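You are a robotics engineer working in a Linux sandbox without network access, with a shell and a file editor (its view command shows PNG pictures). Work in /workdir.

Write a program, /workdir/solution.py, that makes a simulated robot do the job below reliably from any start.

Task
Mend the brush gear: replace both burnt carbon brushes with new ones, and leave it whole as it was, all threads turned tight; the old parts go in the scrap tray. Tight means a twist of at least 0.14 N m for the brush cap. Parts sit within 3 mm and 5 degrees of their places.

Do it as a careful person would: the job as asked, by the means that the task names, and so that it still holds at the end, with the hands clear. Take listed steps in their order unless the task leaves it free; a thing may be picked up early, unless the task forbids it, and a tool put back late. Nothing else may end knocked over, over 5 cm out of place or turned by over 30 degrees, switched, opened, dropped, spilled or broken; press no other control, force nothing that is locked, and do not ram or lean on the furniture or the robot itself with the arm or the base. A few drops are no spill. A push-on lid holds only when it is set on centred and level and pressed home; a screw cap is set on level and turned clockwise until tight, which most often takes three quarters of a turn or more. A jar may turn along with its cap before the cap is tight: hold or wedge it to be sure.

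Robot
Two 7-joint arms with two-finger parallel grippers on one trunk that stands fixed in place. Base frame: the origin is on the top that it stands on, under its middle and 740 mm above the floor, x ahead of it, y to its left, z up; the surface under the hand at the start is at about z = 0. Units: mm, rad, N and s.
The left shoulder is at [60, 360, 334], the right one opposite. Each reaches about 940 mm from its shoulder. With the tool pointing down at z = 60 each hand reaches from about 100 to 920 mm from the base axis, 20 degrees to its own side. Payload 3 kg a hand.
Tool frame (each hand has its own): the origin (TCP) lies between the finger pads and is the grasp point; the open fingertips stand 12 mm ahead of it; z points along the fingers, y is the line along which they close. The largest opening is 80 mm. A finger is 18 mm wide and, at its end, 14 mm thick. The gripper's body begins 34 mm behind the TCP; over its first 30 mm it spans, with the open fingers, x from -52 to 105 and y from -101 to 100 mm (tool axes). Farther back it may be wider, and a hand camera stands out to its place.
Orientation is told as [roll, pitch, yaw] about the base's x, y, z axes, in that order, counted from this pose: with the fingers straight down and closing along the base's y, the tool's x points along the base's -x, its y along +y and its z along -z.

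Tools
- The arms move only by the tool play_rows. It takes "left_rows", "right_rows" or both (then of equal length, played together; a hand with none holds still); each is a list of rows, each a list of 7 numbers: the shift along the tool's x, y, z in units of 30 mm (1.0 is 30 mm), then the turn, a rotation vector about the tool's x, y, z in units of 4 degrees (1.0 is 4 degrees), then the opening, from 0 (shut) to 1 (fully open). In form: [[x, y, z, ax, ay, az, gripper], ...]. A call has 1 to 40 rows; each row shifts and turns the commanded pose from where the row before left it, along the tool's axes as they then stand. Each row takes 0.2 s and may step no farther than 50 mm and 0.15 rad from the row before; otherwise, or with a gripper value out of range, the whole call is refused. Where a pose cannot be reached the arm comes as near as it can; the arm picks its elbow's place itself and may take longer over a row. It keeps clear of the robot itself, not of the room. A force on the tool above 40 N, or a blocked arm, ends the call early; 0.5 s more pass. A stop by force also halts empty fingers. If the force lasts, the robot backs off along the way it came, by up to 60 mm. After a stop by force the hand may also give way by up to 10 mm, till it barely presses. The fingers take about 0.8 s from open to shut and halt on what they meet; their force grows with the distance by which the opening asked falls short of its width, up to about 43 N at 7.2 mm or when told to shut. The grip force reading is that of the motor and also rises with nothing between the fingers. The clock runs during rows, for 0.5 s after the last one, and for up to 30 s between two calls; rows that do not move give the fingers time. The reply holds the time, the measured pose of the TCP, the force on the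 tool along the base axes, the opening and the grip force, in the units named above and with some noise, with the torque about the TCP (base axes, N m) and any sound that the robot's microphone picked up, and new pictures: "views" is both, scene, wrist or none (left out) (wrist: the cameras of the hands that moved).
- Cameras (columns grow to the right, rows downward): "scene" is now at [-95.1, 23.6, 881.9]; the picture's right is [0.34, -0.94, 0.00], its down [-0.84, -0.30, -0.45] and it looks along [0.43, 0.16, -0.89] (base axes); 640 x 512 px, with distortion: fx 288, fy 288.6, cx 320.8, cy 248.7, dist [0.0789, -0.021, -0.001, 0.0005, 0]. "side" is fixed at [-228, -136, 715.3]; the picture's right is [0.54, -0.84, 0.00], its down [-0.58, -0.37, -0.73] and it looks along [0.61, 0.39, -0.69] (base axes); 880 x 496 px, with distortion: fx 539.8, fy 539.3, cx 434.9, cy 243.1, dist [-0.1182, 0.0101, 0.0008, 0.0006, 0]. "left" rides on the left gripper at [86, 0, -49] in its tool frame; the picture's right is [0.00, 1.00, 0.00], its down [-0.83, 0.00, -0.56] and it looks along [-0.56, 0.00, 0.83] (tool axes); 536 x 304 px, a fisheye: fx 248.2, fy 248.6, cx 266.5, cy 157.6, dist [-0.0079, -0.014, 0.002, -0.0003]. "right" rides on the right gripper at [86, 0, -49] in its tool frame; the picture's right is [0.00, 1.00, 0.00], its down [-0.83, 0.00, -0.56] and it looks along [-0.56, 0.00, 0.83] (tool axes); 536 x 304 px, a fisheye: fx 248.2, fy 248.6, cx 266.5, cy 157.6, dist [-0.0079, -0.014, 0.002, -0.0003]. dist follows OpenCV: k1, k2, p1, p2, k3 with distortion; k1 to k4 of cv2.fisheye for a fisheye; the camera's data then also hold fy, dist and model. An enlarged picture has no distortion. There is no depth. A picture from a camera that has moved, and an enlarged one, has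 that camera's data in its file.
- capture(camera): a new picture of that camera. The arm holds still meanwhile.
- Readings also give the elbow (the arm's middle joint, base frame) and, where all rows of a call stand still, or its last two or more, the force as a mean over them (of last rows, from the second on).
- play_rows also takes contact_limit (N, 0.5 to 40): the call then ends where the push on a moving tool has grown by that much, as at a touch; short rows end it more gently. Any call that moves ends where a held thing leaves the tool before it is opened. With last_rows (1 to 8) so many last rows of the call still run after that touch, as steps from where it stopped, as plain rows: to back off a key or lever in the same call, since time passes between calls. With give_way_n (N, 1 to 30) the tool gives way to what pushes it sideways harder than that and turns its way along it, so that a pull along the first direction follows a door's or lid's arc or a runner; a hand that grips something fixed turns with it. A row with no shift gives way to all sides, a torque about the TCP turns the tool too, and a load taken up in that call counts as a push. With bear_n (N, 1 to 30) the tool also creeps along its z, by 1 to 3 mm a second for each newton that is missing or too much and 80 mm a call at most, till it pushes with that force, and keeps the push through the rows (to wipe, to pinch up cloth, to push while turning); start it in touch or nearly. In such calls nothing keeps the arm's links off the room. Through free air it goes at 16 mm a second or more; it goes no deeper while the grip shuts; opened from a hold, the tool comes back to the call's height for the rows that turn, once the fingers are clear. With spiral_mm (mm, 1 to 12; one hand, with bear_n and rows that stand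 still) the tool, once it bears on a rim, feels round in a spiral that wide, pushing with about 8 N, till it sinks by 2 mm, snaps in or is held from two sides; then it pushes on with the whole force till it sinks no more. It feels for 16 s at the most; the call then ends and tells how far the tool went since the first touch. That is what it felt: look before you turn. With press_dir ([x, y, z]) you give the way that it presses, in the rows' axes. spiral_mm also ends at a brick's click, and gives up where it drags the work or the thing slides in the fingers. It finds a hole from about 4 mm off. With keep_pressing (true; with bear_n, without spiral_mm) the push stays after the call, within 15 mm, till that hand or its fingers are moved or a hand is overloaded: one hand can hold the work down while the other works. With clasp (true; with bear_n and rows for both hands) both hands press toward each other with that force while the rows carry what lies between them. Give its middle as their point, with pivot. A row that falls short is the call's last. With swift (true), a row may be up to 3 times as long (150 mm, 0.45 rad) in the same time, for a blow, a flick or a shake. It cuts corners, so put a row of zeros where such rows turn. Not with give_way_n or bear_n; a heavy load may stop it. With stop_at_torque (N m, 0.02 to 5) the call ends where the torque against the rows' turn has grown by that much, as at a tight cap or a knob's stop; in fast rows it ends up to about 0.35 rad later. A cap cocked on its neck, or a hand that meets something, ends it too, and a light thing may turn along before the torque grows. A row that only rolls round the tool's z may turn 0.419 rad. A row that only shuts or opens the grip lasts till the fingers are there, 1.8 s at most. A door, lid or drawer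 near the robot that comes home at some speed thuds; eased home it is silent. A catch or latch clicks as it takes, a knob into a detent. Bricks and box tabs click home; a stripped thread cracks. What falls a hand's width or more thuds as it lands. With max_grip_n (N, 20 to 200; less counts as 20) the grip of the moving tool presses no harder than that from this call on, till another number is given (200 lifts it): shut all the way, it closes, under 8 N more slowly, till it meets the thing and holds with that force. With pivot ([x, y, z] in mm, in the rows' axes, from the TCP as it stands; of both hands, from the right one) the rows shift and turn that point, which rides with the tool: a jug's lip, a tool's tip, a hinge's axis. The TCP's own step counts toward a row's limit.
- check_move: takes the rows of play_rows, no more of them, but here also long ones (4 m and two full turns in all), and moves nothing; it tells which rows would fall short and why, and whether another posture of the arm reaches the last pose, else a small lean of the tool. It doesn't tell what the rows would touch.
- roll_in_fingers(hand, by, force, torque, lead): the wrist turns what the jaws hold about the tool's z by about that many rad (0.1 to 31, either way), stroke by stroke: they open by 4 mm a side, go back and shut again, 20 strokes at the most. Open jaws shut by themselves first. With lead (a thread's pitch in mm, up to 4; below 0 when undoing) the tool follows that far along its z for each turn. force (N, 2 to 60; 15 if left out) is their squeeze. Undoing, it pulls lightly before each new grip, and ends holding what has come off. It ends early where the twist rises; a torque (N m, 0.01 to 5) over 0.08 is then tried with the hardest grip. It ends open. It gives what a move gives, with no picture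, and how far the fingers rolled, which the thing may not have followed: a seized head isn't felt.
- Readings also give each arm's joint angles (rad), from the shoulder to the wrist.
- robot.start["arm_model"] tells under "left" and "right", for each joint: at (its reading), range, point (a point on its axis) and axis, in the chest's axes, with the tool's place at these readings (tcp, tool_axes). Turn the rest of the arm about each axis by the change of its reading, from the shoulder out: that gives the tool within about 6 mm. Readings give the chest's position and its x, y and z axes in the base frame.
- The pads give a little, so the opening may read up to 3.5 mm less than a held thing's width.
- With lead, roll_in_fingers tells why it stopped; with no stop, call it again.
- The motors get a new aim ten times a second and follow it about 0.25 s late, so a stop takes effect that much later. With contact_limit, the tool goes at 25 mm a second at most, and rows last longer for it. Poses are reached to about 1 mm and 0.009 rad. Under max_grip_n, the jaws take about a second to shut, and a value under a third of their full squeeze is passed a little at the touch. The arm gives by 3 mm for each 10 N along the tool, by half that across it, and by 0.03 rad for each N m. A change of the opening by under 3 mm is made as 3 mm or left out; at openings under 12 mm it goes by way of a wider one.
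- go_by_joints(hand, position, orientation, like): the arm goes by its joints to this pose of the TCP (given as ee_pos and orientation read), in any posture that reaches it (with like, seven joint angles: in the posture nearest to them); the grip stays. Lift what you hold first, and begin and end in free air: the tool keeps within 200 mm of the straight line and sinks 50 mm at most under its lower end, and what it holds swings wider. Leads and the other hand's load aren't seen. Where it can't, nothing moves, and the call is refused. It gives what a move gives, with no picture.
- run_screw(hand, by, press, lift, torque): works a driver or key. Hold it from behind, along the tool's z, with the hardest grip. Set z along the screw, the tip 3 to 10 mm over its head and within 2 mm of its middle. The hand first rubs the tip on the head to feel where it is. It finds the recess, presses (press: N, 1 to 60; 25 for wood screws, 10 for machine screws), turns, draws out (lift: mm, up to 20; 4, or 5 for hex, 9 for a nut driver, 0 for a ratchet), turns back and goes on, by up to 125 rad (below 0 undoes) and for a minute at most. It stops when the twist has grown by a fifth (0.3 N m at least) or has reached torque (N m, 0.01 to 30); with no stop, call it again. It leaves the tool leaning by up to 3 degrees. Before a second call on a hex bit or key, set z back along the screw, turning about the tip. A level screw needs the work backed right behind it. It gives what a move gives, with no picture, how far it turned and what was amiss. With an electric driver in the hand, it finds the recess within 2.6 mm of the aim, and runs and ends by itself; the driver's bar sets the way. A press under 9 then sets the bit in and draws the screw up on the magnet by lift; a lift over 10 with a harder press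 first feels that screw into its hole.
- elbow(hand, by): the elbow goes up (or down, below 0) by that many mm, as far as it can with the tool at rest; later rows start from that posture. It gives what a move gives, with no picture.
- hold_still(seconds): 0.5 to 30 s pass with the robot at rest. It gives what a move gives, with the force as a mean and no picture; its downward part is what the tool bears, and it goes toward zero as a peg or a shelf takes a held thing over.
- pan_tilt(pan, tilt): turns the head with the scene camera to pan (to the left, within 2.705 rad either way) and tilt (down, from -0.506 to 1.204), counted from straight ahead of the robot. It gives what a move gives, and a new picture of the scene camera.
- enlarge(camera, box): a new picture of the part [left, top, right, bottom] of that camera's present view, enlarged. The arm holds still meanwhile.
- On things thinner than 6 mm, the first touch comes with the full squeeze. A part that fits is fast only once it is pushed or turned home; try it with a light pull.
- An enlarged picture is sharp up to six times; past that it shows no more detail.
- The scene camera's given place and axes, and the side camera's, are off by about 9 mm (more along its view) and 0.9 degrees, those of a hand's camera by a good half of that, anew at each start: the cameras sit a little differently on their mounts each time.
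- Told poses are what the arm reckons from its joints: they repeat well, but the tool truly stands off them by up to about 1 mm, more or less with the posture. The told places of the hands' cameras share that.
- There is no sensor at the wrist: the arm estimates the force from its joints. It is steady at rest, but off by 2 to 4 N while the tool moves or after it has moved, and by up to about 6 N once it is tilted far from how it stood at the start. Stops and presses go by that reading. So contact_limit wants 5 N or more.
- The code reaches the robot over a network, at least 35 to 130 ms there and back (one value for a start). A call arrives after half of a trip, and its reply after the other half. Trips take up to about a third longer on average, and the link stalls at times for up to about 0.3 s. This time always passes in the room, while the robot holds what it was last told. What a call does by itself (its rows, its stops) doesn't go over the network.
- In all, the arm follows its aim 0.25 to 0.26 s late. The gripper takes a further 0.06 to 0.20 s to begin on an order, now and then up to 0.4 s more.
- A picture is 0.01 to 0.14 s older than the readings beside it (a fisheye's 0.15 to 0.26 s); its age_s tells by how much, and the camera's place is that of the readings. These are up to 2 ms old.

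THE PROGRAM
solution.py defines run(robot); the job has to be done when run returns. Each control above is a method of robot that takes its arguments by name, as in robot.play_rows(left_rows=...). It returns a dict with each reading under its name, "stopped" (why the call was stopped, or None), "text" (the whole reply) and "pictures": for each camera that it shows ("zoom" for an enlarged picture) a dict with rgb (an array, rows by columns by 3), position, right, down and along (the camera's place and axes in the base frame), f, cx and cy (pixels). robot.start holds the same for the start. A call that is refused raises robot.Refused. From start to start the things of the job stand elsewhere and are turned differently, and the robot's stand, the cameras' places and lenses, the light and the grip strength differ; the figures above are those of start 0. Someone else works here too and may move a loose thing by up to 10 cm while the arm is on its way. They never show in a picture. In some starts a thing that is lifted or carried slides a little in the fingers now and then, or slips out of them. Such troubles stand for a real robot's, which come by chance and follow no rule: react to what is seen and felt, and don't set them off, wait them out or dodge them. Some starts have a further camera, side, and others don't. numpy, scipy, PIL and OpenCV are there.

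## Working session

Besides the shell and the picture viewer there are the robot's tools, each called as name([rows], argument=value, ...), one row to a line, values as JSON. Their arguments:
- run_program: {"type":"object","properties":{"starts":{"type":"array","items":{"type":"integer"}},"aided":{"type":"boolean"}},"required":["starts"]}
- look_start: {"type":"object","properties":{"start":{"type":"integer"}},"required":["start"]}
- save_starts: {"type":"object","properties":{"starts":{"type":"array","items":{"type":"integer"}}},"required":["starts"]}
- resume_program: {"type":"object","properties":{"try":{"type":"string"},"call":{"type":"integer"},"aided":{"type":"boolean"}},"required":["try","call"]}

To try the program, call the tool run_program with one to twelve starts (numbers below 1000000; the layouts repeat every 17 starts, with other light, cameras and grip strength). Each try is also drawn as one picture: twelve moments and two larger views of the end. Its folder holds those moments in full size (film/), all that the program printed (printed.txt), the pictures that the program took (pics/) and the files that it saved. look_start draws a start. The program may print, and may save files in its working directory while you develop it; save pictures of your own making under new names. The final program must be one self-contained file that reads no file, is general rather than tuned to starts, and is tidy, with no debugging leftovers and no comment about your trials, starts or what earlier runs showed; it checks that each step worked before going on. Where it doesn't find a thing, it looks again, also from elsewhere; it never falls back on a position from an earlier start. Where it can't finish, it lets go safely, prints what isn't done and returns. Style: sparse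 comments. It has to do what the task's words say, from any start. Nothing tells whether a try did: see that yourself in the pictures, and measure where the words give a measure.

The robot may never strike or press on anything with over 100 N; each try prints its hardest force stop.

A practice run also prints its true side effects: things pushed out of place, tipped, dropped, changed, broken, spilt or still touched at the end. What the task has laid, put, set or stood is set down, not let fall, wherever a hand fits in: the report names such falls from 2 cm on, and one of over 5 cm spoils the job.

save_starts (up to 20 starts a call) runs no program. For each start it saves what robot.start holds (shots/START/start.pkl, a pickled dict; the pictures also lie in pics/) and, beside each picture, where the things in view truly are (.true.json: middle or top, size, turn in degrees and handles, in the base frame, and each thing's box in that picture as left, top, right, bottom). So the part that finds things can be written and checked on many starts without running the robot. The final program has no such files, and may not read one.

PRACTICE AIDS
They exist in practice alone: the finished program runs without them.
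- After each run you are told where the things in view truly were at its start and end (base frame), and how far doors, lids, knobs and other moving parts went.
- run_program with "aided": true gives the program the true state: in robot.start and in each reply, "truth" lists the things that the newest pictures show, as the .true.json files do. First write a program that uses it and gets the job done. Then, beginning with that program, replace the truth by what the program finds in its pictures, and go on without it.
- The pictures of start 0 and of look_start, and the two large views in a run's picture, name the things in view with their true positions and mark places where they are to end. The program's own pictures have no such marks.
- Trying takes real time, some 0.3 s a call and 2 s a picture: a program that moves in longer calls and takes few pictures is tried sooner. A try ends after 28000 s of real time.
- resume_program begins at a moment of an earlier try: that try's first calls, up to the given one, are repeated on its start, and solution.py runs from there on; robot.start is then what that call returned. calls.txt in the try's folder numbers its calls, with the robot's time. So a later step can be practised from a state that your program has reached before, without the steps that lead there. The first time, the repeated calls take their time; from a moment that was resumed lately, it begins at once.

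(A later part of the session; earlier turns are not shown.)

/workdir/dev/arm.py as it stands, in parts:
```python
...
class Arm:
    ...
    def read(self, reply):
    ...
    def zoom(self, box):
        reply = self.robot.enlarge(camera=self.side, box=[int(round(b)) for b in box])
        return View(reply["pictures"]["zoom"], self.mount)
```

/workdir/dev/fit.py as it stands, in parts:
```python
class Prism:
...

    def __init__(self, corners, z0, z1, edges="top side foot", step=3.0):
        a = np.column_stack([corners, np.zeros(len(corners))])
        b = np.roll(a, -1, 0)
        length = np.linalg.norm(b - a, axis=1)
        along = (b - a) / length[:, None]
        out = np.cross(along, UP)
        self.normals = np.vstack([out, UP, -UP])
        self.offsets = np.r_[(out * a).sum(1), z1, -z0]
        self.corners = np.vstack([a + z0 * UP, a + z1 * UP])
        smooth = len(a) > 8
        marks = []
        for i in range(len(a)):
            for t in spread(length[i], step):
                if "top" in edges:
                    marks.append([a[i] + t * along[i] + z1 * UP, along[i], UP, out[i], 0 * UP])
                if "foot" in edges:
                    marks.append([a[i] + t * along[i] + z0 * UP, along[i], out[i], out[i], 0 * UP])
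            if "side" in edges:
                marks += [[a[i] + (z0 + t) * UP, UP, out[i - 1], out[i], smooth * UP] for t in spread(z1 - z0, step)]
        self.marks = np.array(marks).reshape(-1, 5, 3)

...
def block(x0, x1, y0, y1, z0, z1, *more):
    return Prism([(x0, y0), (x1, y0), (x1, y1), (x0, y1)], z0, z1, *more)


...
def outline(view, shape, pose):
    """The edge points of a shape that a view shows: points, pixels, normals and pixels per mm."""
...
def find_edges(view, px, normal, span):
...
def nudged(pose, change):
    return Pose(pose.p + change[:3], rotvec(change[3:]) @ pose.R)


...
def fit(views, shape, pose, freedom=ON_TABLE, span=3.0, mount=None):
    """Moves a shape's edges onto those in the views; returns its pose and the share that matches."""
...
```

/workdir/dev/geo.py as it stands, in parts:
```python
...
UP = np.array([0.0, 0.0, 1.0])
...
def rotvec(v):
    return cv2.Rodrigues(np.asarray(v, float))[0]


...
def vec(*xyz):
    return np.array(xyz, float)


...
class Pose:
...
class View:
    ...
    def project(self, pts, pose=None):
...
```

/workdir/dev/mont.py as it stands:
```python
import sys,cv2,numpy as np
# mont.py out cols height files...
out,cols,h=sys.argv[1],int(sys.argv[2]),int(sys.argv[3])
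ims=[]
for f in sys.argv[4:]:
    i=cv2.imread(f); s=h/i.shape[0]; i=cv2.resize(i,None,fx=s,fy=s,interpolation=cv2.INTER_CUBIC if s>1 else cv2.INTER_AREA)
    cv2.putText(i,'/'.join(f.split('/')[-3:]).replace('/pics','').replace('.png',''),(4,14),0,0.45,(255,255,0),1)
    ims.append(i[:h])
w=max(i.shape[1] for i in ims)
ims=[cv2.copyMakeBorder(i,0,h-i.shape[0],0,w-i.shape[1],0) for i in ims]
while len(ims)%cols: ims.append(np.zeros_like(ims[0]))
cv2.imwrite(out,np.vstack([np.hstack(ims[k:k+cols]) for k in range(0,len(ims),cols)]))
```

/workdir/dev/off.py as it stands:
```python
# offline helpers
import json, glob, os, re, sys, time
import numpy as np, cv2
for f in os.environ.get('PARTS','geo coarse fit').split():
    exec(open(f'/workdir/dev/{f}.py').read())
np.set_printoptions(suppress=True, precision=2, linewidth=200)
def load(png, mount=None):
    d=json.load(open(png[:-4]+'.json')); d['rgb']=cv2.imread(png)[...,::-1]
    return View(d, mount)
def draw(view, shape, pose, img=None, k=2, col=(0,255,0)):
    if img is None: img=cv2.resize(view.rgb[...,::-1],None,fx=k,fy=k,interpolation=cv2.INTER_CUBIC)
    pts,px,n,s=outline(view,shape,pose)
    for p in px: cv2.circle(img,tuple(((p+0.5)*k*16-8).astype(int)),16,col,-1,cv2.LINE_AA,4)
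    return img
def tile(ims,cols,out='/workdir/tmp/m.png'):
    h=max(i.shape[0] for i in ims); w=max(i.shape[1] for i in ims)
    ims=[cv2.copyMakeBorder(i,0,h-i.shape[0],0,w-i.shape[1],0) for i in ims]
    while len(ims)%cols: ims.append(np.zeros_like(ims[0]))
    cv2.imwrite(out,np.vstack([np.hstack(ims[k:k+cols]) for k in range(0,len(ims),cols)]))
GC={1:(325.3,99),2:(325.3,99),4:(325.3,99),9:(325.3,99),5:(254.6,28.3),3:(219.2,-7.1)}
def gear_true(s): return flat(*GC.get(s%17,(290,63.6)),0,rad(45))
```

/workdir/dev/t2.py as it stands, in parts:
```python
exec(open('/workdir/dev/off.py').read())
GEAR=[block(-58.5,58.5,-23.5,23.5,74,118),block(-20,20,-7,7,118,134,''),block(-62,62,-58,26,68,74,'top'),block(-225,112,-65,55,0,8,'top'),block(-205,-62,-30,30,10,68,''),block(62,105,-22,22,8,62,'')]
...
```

View /workdir/tmp/m.png

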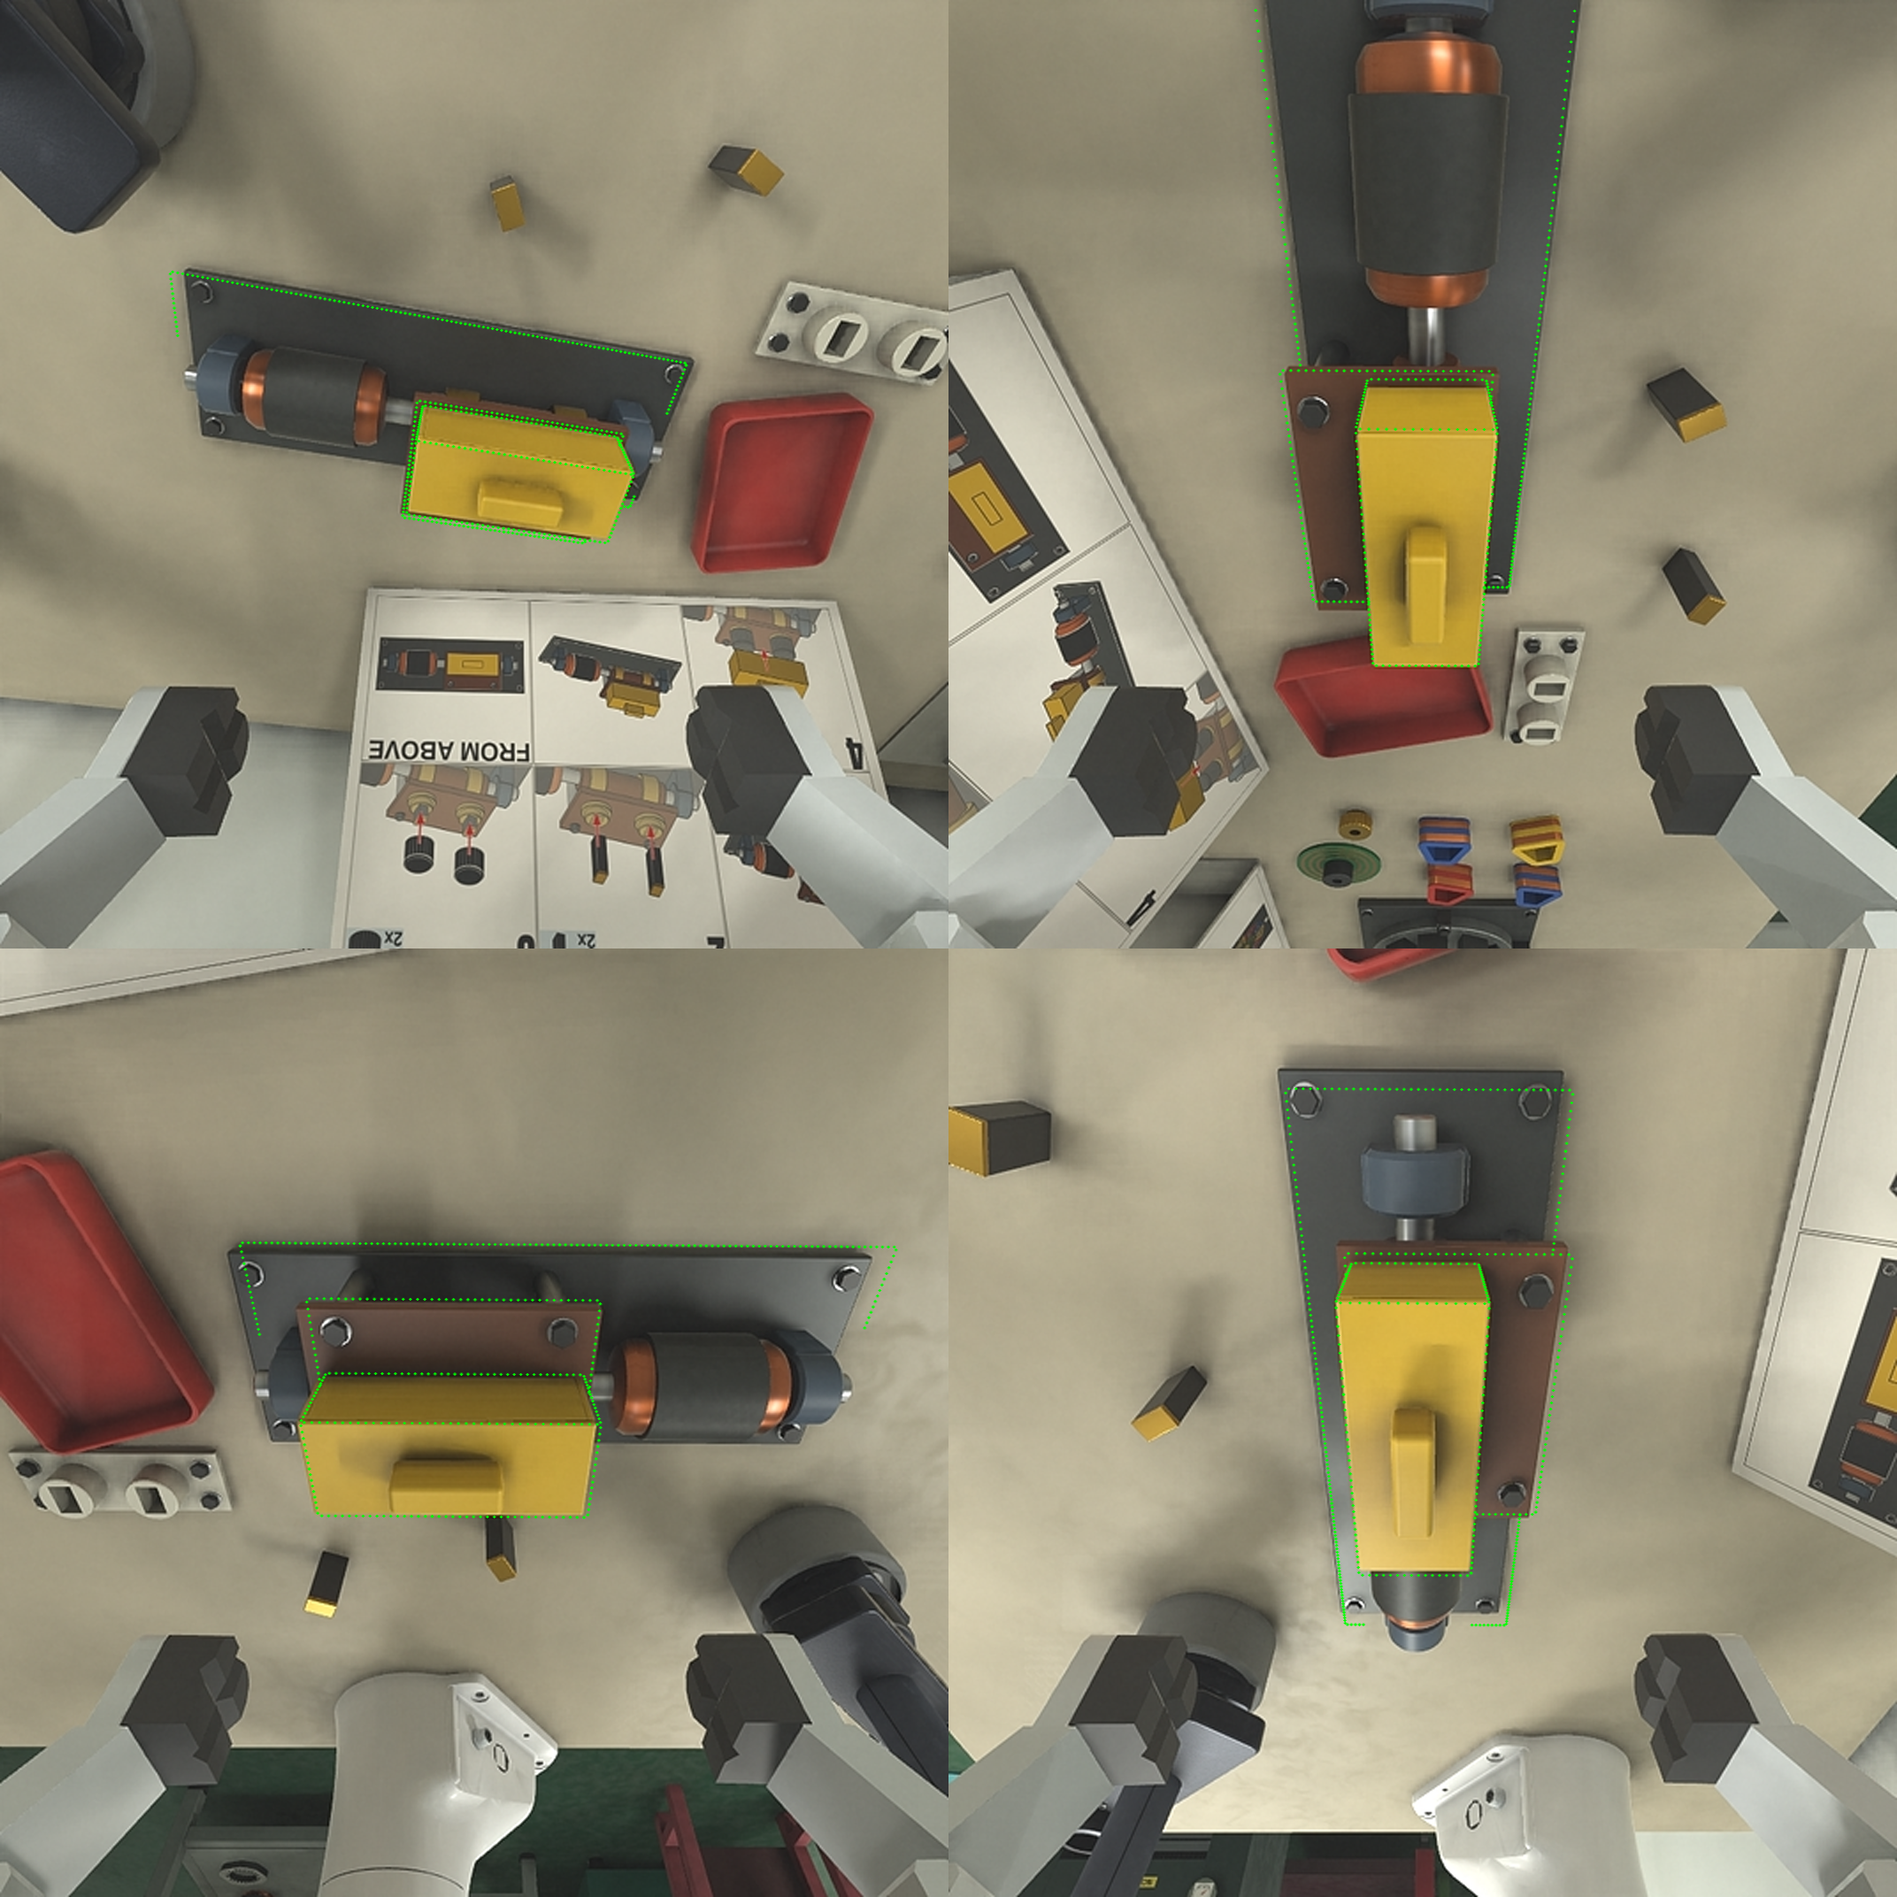

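```bash
cd /workdir; cat > dev/t3.py <<'E'
exec(open('/workdir/dev/off.py').read())
from scipy.optimize import least_squares
import scipy.sparse
names='gu gv gz0 gz1 bu0 bu1 bv0 bv1 bz0 bz1 pu0 pu1 pv0 pv1 pz hu hv hz'.split()
d=np.array([58.5,23.5,74,118,-64,66,-56,26,68,74,-213,120,-60,60,8,20,7,134.])
def model(d):
    return [block(-d[0],d[0],-d[1],d[1],d[2],d[3]),block(*d[4:10],'top side foot'),block(*d[10:14],0,d[14],'top foot'),block(-d[15],d[15],-d[16],d[16],d[3],d[17],''),
      block(-205,-62,-30,30,10,68,''),block(62,105,-22,22,8,62,''),block(-62,62,-50,22,8,68,'')]
def pts_of(d,d0,pts,part):
    lo0,hi0=model(d0)[part].corners.min(0),model(d0)[part].corners.max(0)
    return lo0,hi0
def lohi(d): return [(np.array([-d[0],-d[1],d[2]]),np.array([d[0],d[1],d[3]])),(d[[4,6,8]],d[[5,7,9]]),(np.array([d[10],d[12],0]),d[[11,13,14]])]
S=[0,1,3,8,12,14,15,16]
data={}
for s in S:
    m=np.zeros(6); vs=[load(p,m) for p in sorted(glob.glob(f'runs/013_start{s}/pics/*zoom.png'))[1:5]]
    for v in vs: v.clear[385:,:150]=0; v.clear[385:,380:]=0
    G=gear_true(s)
    fit(vs,model(d)[:1],G,np.zeros(6),8,m)
    G,sh=fit(vs,model(d),G,vec(.5,.5,.5,.003,.003,.003),5,m)
    data[s]=[vs,m,G]
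    print(s,m*[1,1,1,1e3,1e3,1e3],sh)
for it,span in enumerate([5,4,3,2,1.5,1.2]):
    M=model(d); obs=[]
    for s in S:
        vs,m,G=data[s]
        for v in vs:
            for part in range(3):
                shape=[]
                for k,pr in enumerate(M):
                    import copy; q=copy.copy(pr)
                    if k!=part: q.marks=q.marks[:0]
                    shape.append(q)
                pts,px,n,sc=outline(v,shape,G)
                if len(pts)<3: continue
                to,tr=find_edges(v,px,n,np.maximum(span*sc,2.))
                lo,hi=lohi(d)[part]
                obs.append((S.index(s),v,part,(pts-lo)/(hi-lo),n,to,tr))
    def res(x):
        dd=x[:len(d)]; out=[]; LH=lohi(dd)
        for si,v,part,fr,n,to,tr in obs:
            y=x[len(d)+12*si:][:12]; lo,hi=LH[part]
            G=nudged(gear_true(S[si]),y[:6])
            out.append(tr*((v.project(G(lo+fr*(hi-lo)),v.told*Pose(y[6:9],rotvec(y[9:])))-to)*n).sum(1))
        for si in range(len(S)):
            y=x[len(d)+12*si:][:12]; out.append(y[:6]/vec(.5,.5,.5,.002,.002,.002)*0.5)
        out.append((dd-d)*0.02); out.append([(dd[14]-8)*30,(dd[9]-74)*30])
        return np.concatenate(out)
    x0=np.concatenate([d]+[np.r_[data[s][2].p-gear_true(s).p,Rotation.from_matrix(data[s][2].R@gear_true(s).R.T).as_rotvec(),data[s][1]] for s in S])
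    r=least_squares(res,x0,loss='cauchy',f_scale=0.6,max_nfev=6,x_scale='jac')
    d=r.x[:len(d)]
    for si,s in enumerate(S):
        y=r.x[len(d)+12*si:][:12]; data[s][1][:]=y[6:]; data[s][2]=nudged(gear_true(s),y[:6])
    print(span,np.median(np.abs(r.fun)),dict(zip(names,d.round(2).tolist())))
for si,s in enumerate(S): print(s,r.x[len(d)+12*si:][:12]*([1]*3+[1e3]*3+[1]*3+[1e3]*3))
vs,m,G=data[0]
tile([draw(v,model(d),G) for v in vs],2)
E
time python dev/t3.py
```

```text
0 [ 1.48  2.01 -6.05  5.37  4.29  0.01] 0.6581923293977215
1 [-3.71 -2.03  3.7  -4.62 -5.13  6.91] 0.558068600076381
3 [-2.35  4.25 -6.47 11.07 -3.68 -4.13] 0.7067439551181747
8 [ -0.07   1.84  -6.25   0.35  -2.78 -10.71] 0.6147823073253101
12 [ 0.21  6.92  2.75  5.96  7.52 -2.79] 0.6501564090183604
14 [  2.52   2.77 -14.51   8.81   4.99   3.41] 0.5875873068156411
15 [ -4.66   5.   -13.1   -0.37  -6.35   4.71] 0.6675432987601704
16 [ -2.48   0.87   1.24   6.12 -12.03  -7.5 ] 0.5747155551337984
5 0.44923872288240535 {'gu': 58.87, 'gv': 23.72, 'gz0': 76.58, 'gz1': 116.58, 'bu0': -65.62, 'bu1': 65.43, 'bv0': -56.65, 'bv1': 22.43, 'bz0': 71.98, 'bz1': 72.31, 'pu0': -217.14, 'pu1': 117.85, 'pv0': -60.81, 'pv1': 57.12, 'pz': 6.26, 'hu': 20.0, 'hv': 7.0, 'hz': 134.0}
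4 0.3766911900072055 {'gu': 58.6, 'gv': 23.58, 'gz0': 73.73, 'gz1': 113.49, 'bu0': -65.26, 'bu1': 65.26, 'bv0': -56.59, 'bv1': 21.99, 'bz0': 69.54, 'bz1': 69.78, 'pu0': -217.9, 'pu1': 117.03, 'pv0': -61.98, 'pv1': 56.31, 'pz': 1.88, 'hu': 20.0, 'hv': 7.0, 'hz': 134.0}
3 0.3619157683920548 {'gu': 58.13, 'gv': 23.37, 'gz0': 73.33, 'gz1': 112.87, 'bu0': -64.81, 'bu1': 64.79, 'bv0': -56.29, 'bv1': 21.99, 'bz0': 69.67, 'bz1': 69.96, 'pu0': -218.12, 'pu1': 116.24, 'pv0': -62.64, 'pv1': 55.42, 'pz': 0.47, 'hu': 20.0, 'hv': 7.0, 'hz': 134.0}
2 0.33848887408603245 {'gu': 58.23, 'gv': 23.42, 'gz0': 73.42, 'gz1': 113.23, 'bu0': -64.94, 'bu1': 64.95, 'bv0': -56.47, 'bv1': 22.13, 'bz0': 69.91, 'bz1': 70.19, 'pu0': -219.2, 'pu1': 116.59, 'pv0': -63.05, 'pv1': 55.47, 'pz': 0.1, 'hu': 20.0, 'hv': 7.0, 'hz': 134.0}
1.5 0.32546796781968185 {'gu': 58.42, 'gv': 23.5, 'gz0': 73.65, 'gz1': 113.71, 'bu0': -65.18, 'bu1': 65.18, 'bv0': -56.7, 'bv1': 22.3, 'bz0': 70.23, 'bz1': 70.48, 'pu0': -220.46, 'pu1': 117.06, 'pv0': -63.38, 'pv1': 55.66, 'pz': 0.01, 'hu': 20.0, 'hv': 7.0, 'hz': 134.0}
1.2 0.3241963054131026 {'gu': 58.53, 'gv': 23.55, 'gz0': 73.85, 'gz1': 114.09, 'bu0': -65.31, 'bu1': 65.31, 'bv0': -56.83, 'bv1': 22.39, 'bz0': 70.45, 'bz1': 70.7, 'pu0': -221.11, 'pu1': 117.36, 'pv0': -63.57, 'pv1': 55.78, 'pz': 0.0, 'hu': 20.0, 'hv': 7.0, 'hz': 134.0}
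0 [  -0.82    2.2   169.71    8.35   11.18   20.53   -2.48   96.58 -142.04    4.79   19.27  -17.76]
1 [ -3.27   1.11 -33.58   4.77   9.24   7.5   -7.71 -18.85  35.7    8.23   3.8    3.71]
3 [ -2.14   2.11   0.07   9.27  13.83 -40.     1.95   4.85  -3.03  18.5  -22.15  27.46]
8 [ -0.38   1.9   -0.02  13.95  -0.64 -15.88   1.13   0.35  -4.06   4.02  -7.64  -1.66]
12 [ -1.98   1.86 -54.02   6.03  12.23   4.9   -1.16 -25.82  51.76   4.47  13.52 -11.51]
14 [  -1.74    0.9  -202.76    3.99   10.85   22.86   -1.91 -112.95  158.25    7.75   21.77  -19.73]
15 [  0.22   1.84  -1.04   9.6    9.55 -21.77  -3.3    2.7  -10.8   -0.58 -11.68  19.78]
16 [-2.58  0.22 -0.08  4.51 11.34 -0.44 -5.58 -2.73  6.99 -1.37  2.4  -3.13]
real	0m34.349s
user	0m41.203s
sys	0m0.699s
```

View /workdir/tmp/m.png

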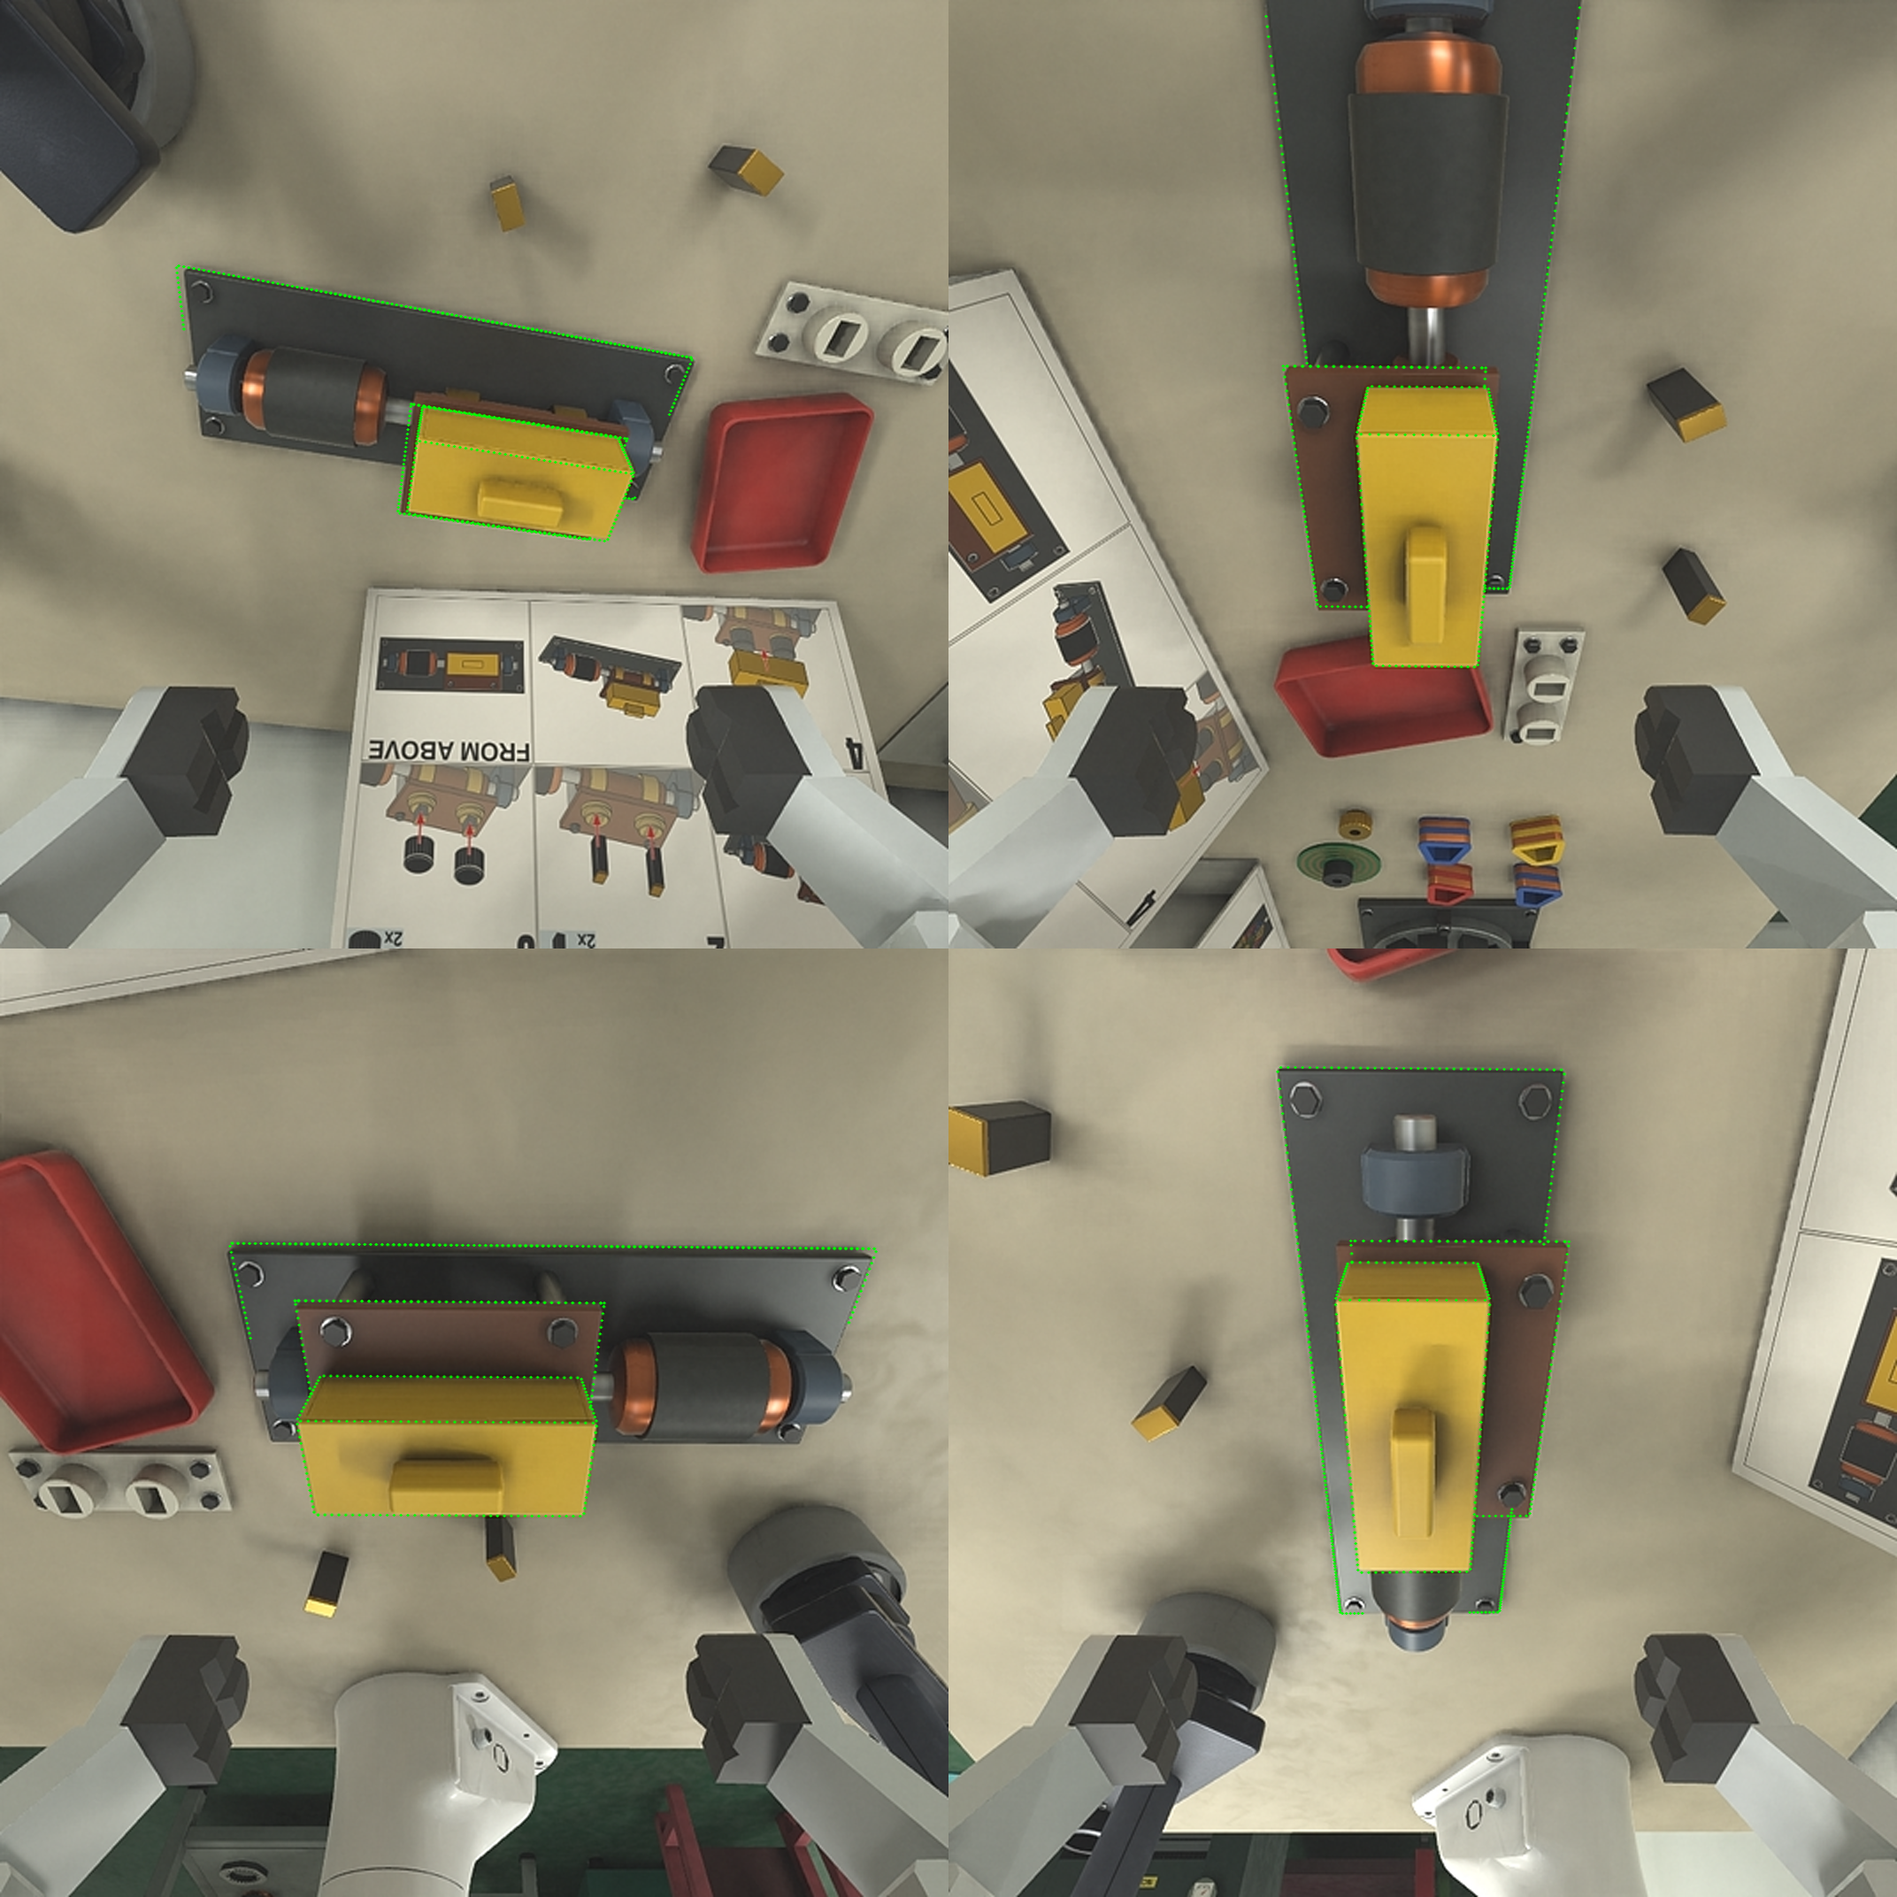

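```bash
cd /workdir; python - <<'E'
s=open('dev/fit.py').read()
s=s.replace('''        smooth = len(a) > 8
''','''        sharp = "crease" in edges
        rim, post = UP * (not sharp), UP * (not sharp or len(a) > 8)
''')
s=s.replace('''along[i], UP, out[i], 0 * UP])''','''along[i], UP, out[i], rim])''')
s=s.replace('''along[i], out[i], out[i], 0 * UP])''','''along[i], -UP, out[i], rim])''')
s=s.replace('''out[i], smooth * UP]''','''out[i], post]''')
open('dev/fit.py','w').write(s)
s=open('dev/t3.py').read()
s=s.replace("[58.5,23.5,74,118,-64,66,-56,26,68,74,-213,120,-60,60,8,20,7,134.]","[58.5,23.5,74,114,-65,65,-55,28,70,74,-217,118,-60,58,8,20,7,134.]")
s=s.replace("d[2],d[3]),block(*d[4:10]","d[2],d[3],'top side foot crease'),block(*d[4:10]")
s=s.replace("""        for si in range(len(S)):
            y=x[len(d)+12*si:][:12]; out.append(y[:6]/vec(.5,.5,.5,.002,.002,.002)*0.5)
        out.append((dd-d)*0.02); out.append([(dd[14]-8)*30,(dd[9]-74)*30])
        return np.concatenate(out)""","""        o=np.concatenate(out); out=[0.6*np.sign(o)*np.sqrt(np.log1p((o/0.6)**2))]
        for si in range(len(S)):
            y=x[len(d)+12*si:][:12]; out.append(y[:6]/vec(.5,.5,.2,.002,.002,.002)*3)
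        out.append((dd-d)*0.1); out.append([(dd[14]-8)*100,(dd[9]-74)*100,(dd[2]-74)*100])
        return np.concatenate(out)""")
s=s.replace("loss='cauchy',f_scale=0.6,max_nfev=6","max_nfev=8")
s=s.replace("tile([draw(v,model(d),G) for v in vs],2)","tile([draw(v,model(d),G)[200:900] for v in vs],2)")
open('dev/t3.py','w').write(s)
E
time python dev/t3.py
```

```text
0 [ 0.42  0.55 -3.03  1.94  9.16  6.04] 0.7471427116365759
1 [-7.75  1.19  2.48  6.21  3.15 10.42] 0.6508238124257548
3 [-3.25  3.1  -5.    9.02  0.75 -1.15] 0.7196112177983712
8 [ -1.7    2.81  -5.81  13.33   3.94 -11.01] 0.6744442255753816
12 [ 0.01  3.18  4.53 -0.85  8.96 -2.86] 0.6720998364861281
14 [ 0.85 -1.5  -9.51 -2.16 12.    6.93] 0.7698583533484165
15 [ -5.47  -0.61  -9.73 -16.48  -2.44   2.75] 0.7583550564315996
16 [-4.41 -1.52  5.9   3.38 -2.82 -2.25] 0.704413272303754
5 0.2725702542648274 {'gu': 58.25, 'gv': 23.37, 'gz0': 74.0, 'gz1': 112.96, 'bu0': -63.39, 'bu1': 63.43, 'bv0': -54.48, 'bv1': 27.66, 'bz0': 65.14, 'bz1': 74.0, 'pu0': -213.47, 'pu1': 115.13, 'pv0': -59.23, 'pv1': 55.33, 'pz': 8.0, 'hu': 20.0, 'hv': 7.0, 'hz': 134.0}
4 0.27289339416319286 {'gu': 58.35, 'gv': 23.4, 'gz0': 74.0, 'gz1': 112.82, 'bu0': -63.44, 'bu1': 63.43, 'bv0': -54.48, 'bv1': 27.71, 'bz0': 64.62, 'bz1': 74.0, 'pu0': -213.41, 'pu1': 115.1, 'pv0': -59.21, 'pv1': 55.29, 'pz': 8.0, 'hu': 20.0, 'hv': 7.0, 'hz': 134.0}
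3 0.25908306201377573 {'gu': 58.4, 'gv': 23.41, 'gz0': 74.0, 'gz1': 112.76, 'bu0': -63.48, 'bu1': 63.46, 'bv0': -54.52, 'bv1': 27.8, 'bz0': 64.61, 'bz1': 74.0, 'pu0': -213.48, 'pu1': 115.14, 'pv0': -59.2, 'pv1': 55.3, 'pz': 8.0, 'hu': 20.0, 'hv': 7.0, 'hz': 134.0}
2 0.250723116909065 {'gu': 58.45, 'gv': 23.44, 'gz0': 74.0, 'gz1': 112.73, 'bu0': -63.55, 'bu1': 63.51, 'bv0': -54.56, 'bv1': 27.83, 'bz0': 64.55, 'bz1': 74.0, 'pu0': -213.59, 'pu1': 115.24, 'pv0': -59.18, 'pv1': 55.34, 'pz': 8.0, 'hu': 20.0, 'hv': 7.0, 'hz': 134.0}
1.5 0.2552057558878228 {'gu': 58.46, 'gv': 23.45, 'gz0': 74.0, 'gz1': 112.73, 'bu0': -63.57, 'bu1': 63.51, 'bv0': -54.57, 'bv1': 27.84, 'bz0': 64.55, 'bz1': 74.0, 'pu0': -213.61, 'pu1': 115.26, 'pv0': -59.18, 'pv1': 55.34, 'pz': 8.0, 'hu': 20.0, 'hv': 7.0, 'hz': 134.0}
1.2 0.2558135187641254 {'gu': 58.47, 'gv': 23.45, 'gz0': 74.0, 'gz1': 112.73, 'bu0': -63.57, 'bu1': 63.52, 'bv0': -54.57, 'bv1': 27.84, 'bz0': 64.54, 'bz1': 74.0, 'pu0': -213.62, 'pu1': 115.26, 'pv0': -59.18, 'pv1': 55.34, 'pz': 8.0, 'hu': 20.0, 'hv': 7.0, 'hz': 134.0}
0 [ 0.85  0.98  0.   -0.58  0.39  0.32  0.89 -1.34  0.14 -3.08  6.98 -1.3 ]
1 [-2.02  0.37  0.   -0.9  -1.15 -0.1  -6.97 -2.32  9.67 -0.    0.83 11.19]
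3 [-0.81  0.76  0.   -1.45 -1.34 -0.32 -2.42  0.28 -0.51  1.66 -3.41 -4.18]
8 [ -0.38   0.54  -0.    -1.3   -0.54  -0.25  -0.93   0.14  -1.86   5.96   0.64 -11.52]
12 [-0.68  0.89  0.   -1.86 -0.31 -0.48  0.26  2.05  8.92 -4.78  7.37 -6.52]
14 [-1.08  0.08 -0.   -0.53 -1.08  0.34  1.74 -2.03 -7.58 -1.96  8.06 -1.41]
15 [  0.96   0.69  -0.    -1.57  -0.35  -0.14  -5.8   -1.49  -9.01 -17.57  -1.1    5.24]
16 [-1.12 -0.2  -0.   -0.49 -1.09  0.   -5.56 -5.12  8.86 -9.8   2.5  -4.  ]
real	0m47.801s
user	0m58.066s
sys	0m0.480s
```

```bash
cd /workdir; python dev/mont.py tmp/m.png 4 480 runs/006_start0/pics/{100,121,122}_zoom.png runs/009_start0/pics/124_zoom.png runs/013_start8/pics/{014,018,023}_zoom.png $(ls runs/013_start12/pics/*zoom.png | tail -1) 2>&1 | tail -1; ls runs/013_start8/pics | tr '\n' ' '
```

```text
000_left.json 000_left.png 000_right.json 000_right.png 000_scene.json 000_scene.png 000_side.json 000_side.png 004_zoom.json 004_zoom.png 008_right.json 008_right.png 009_zoom.json 009_zoom.png 013_right.json 013_right.png 014_zoom.json 014_zoom.png 017_right.json 017_right.png 018_zoom.json 018_zoom.png 022_right.json 022_right.png 023_zoom.json 023_zoom.png 
```

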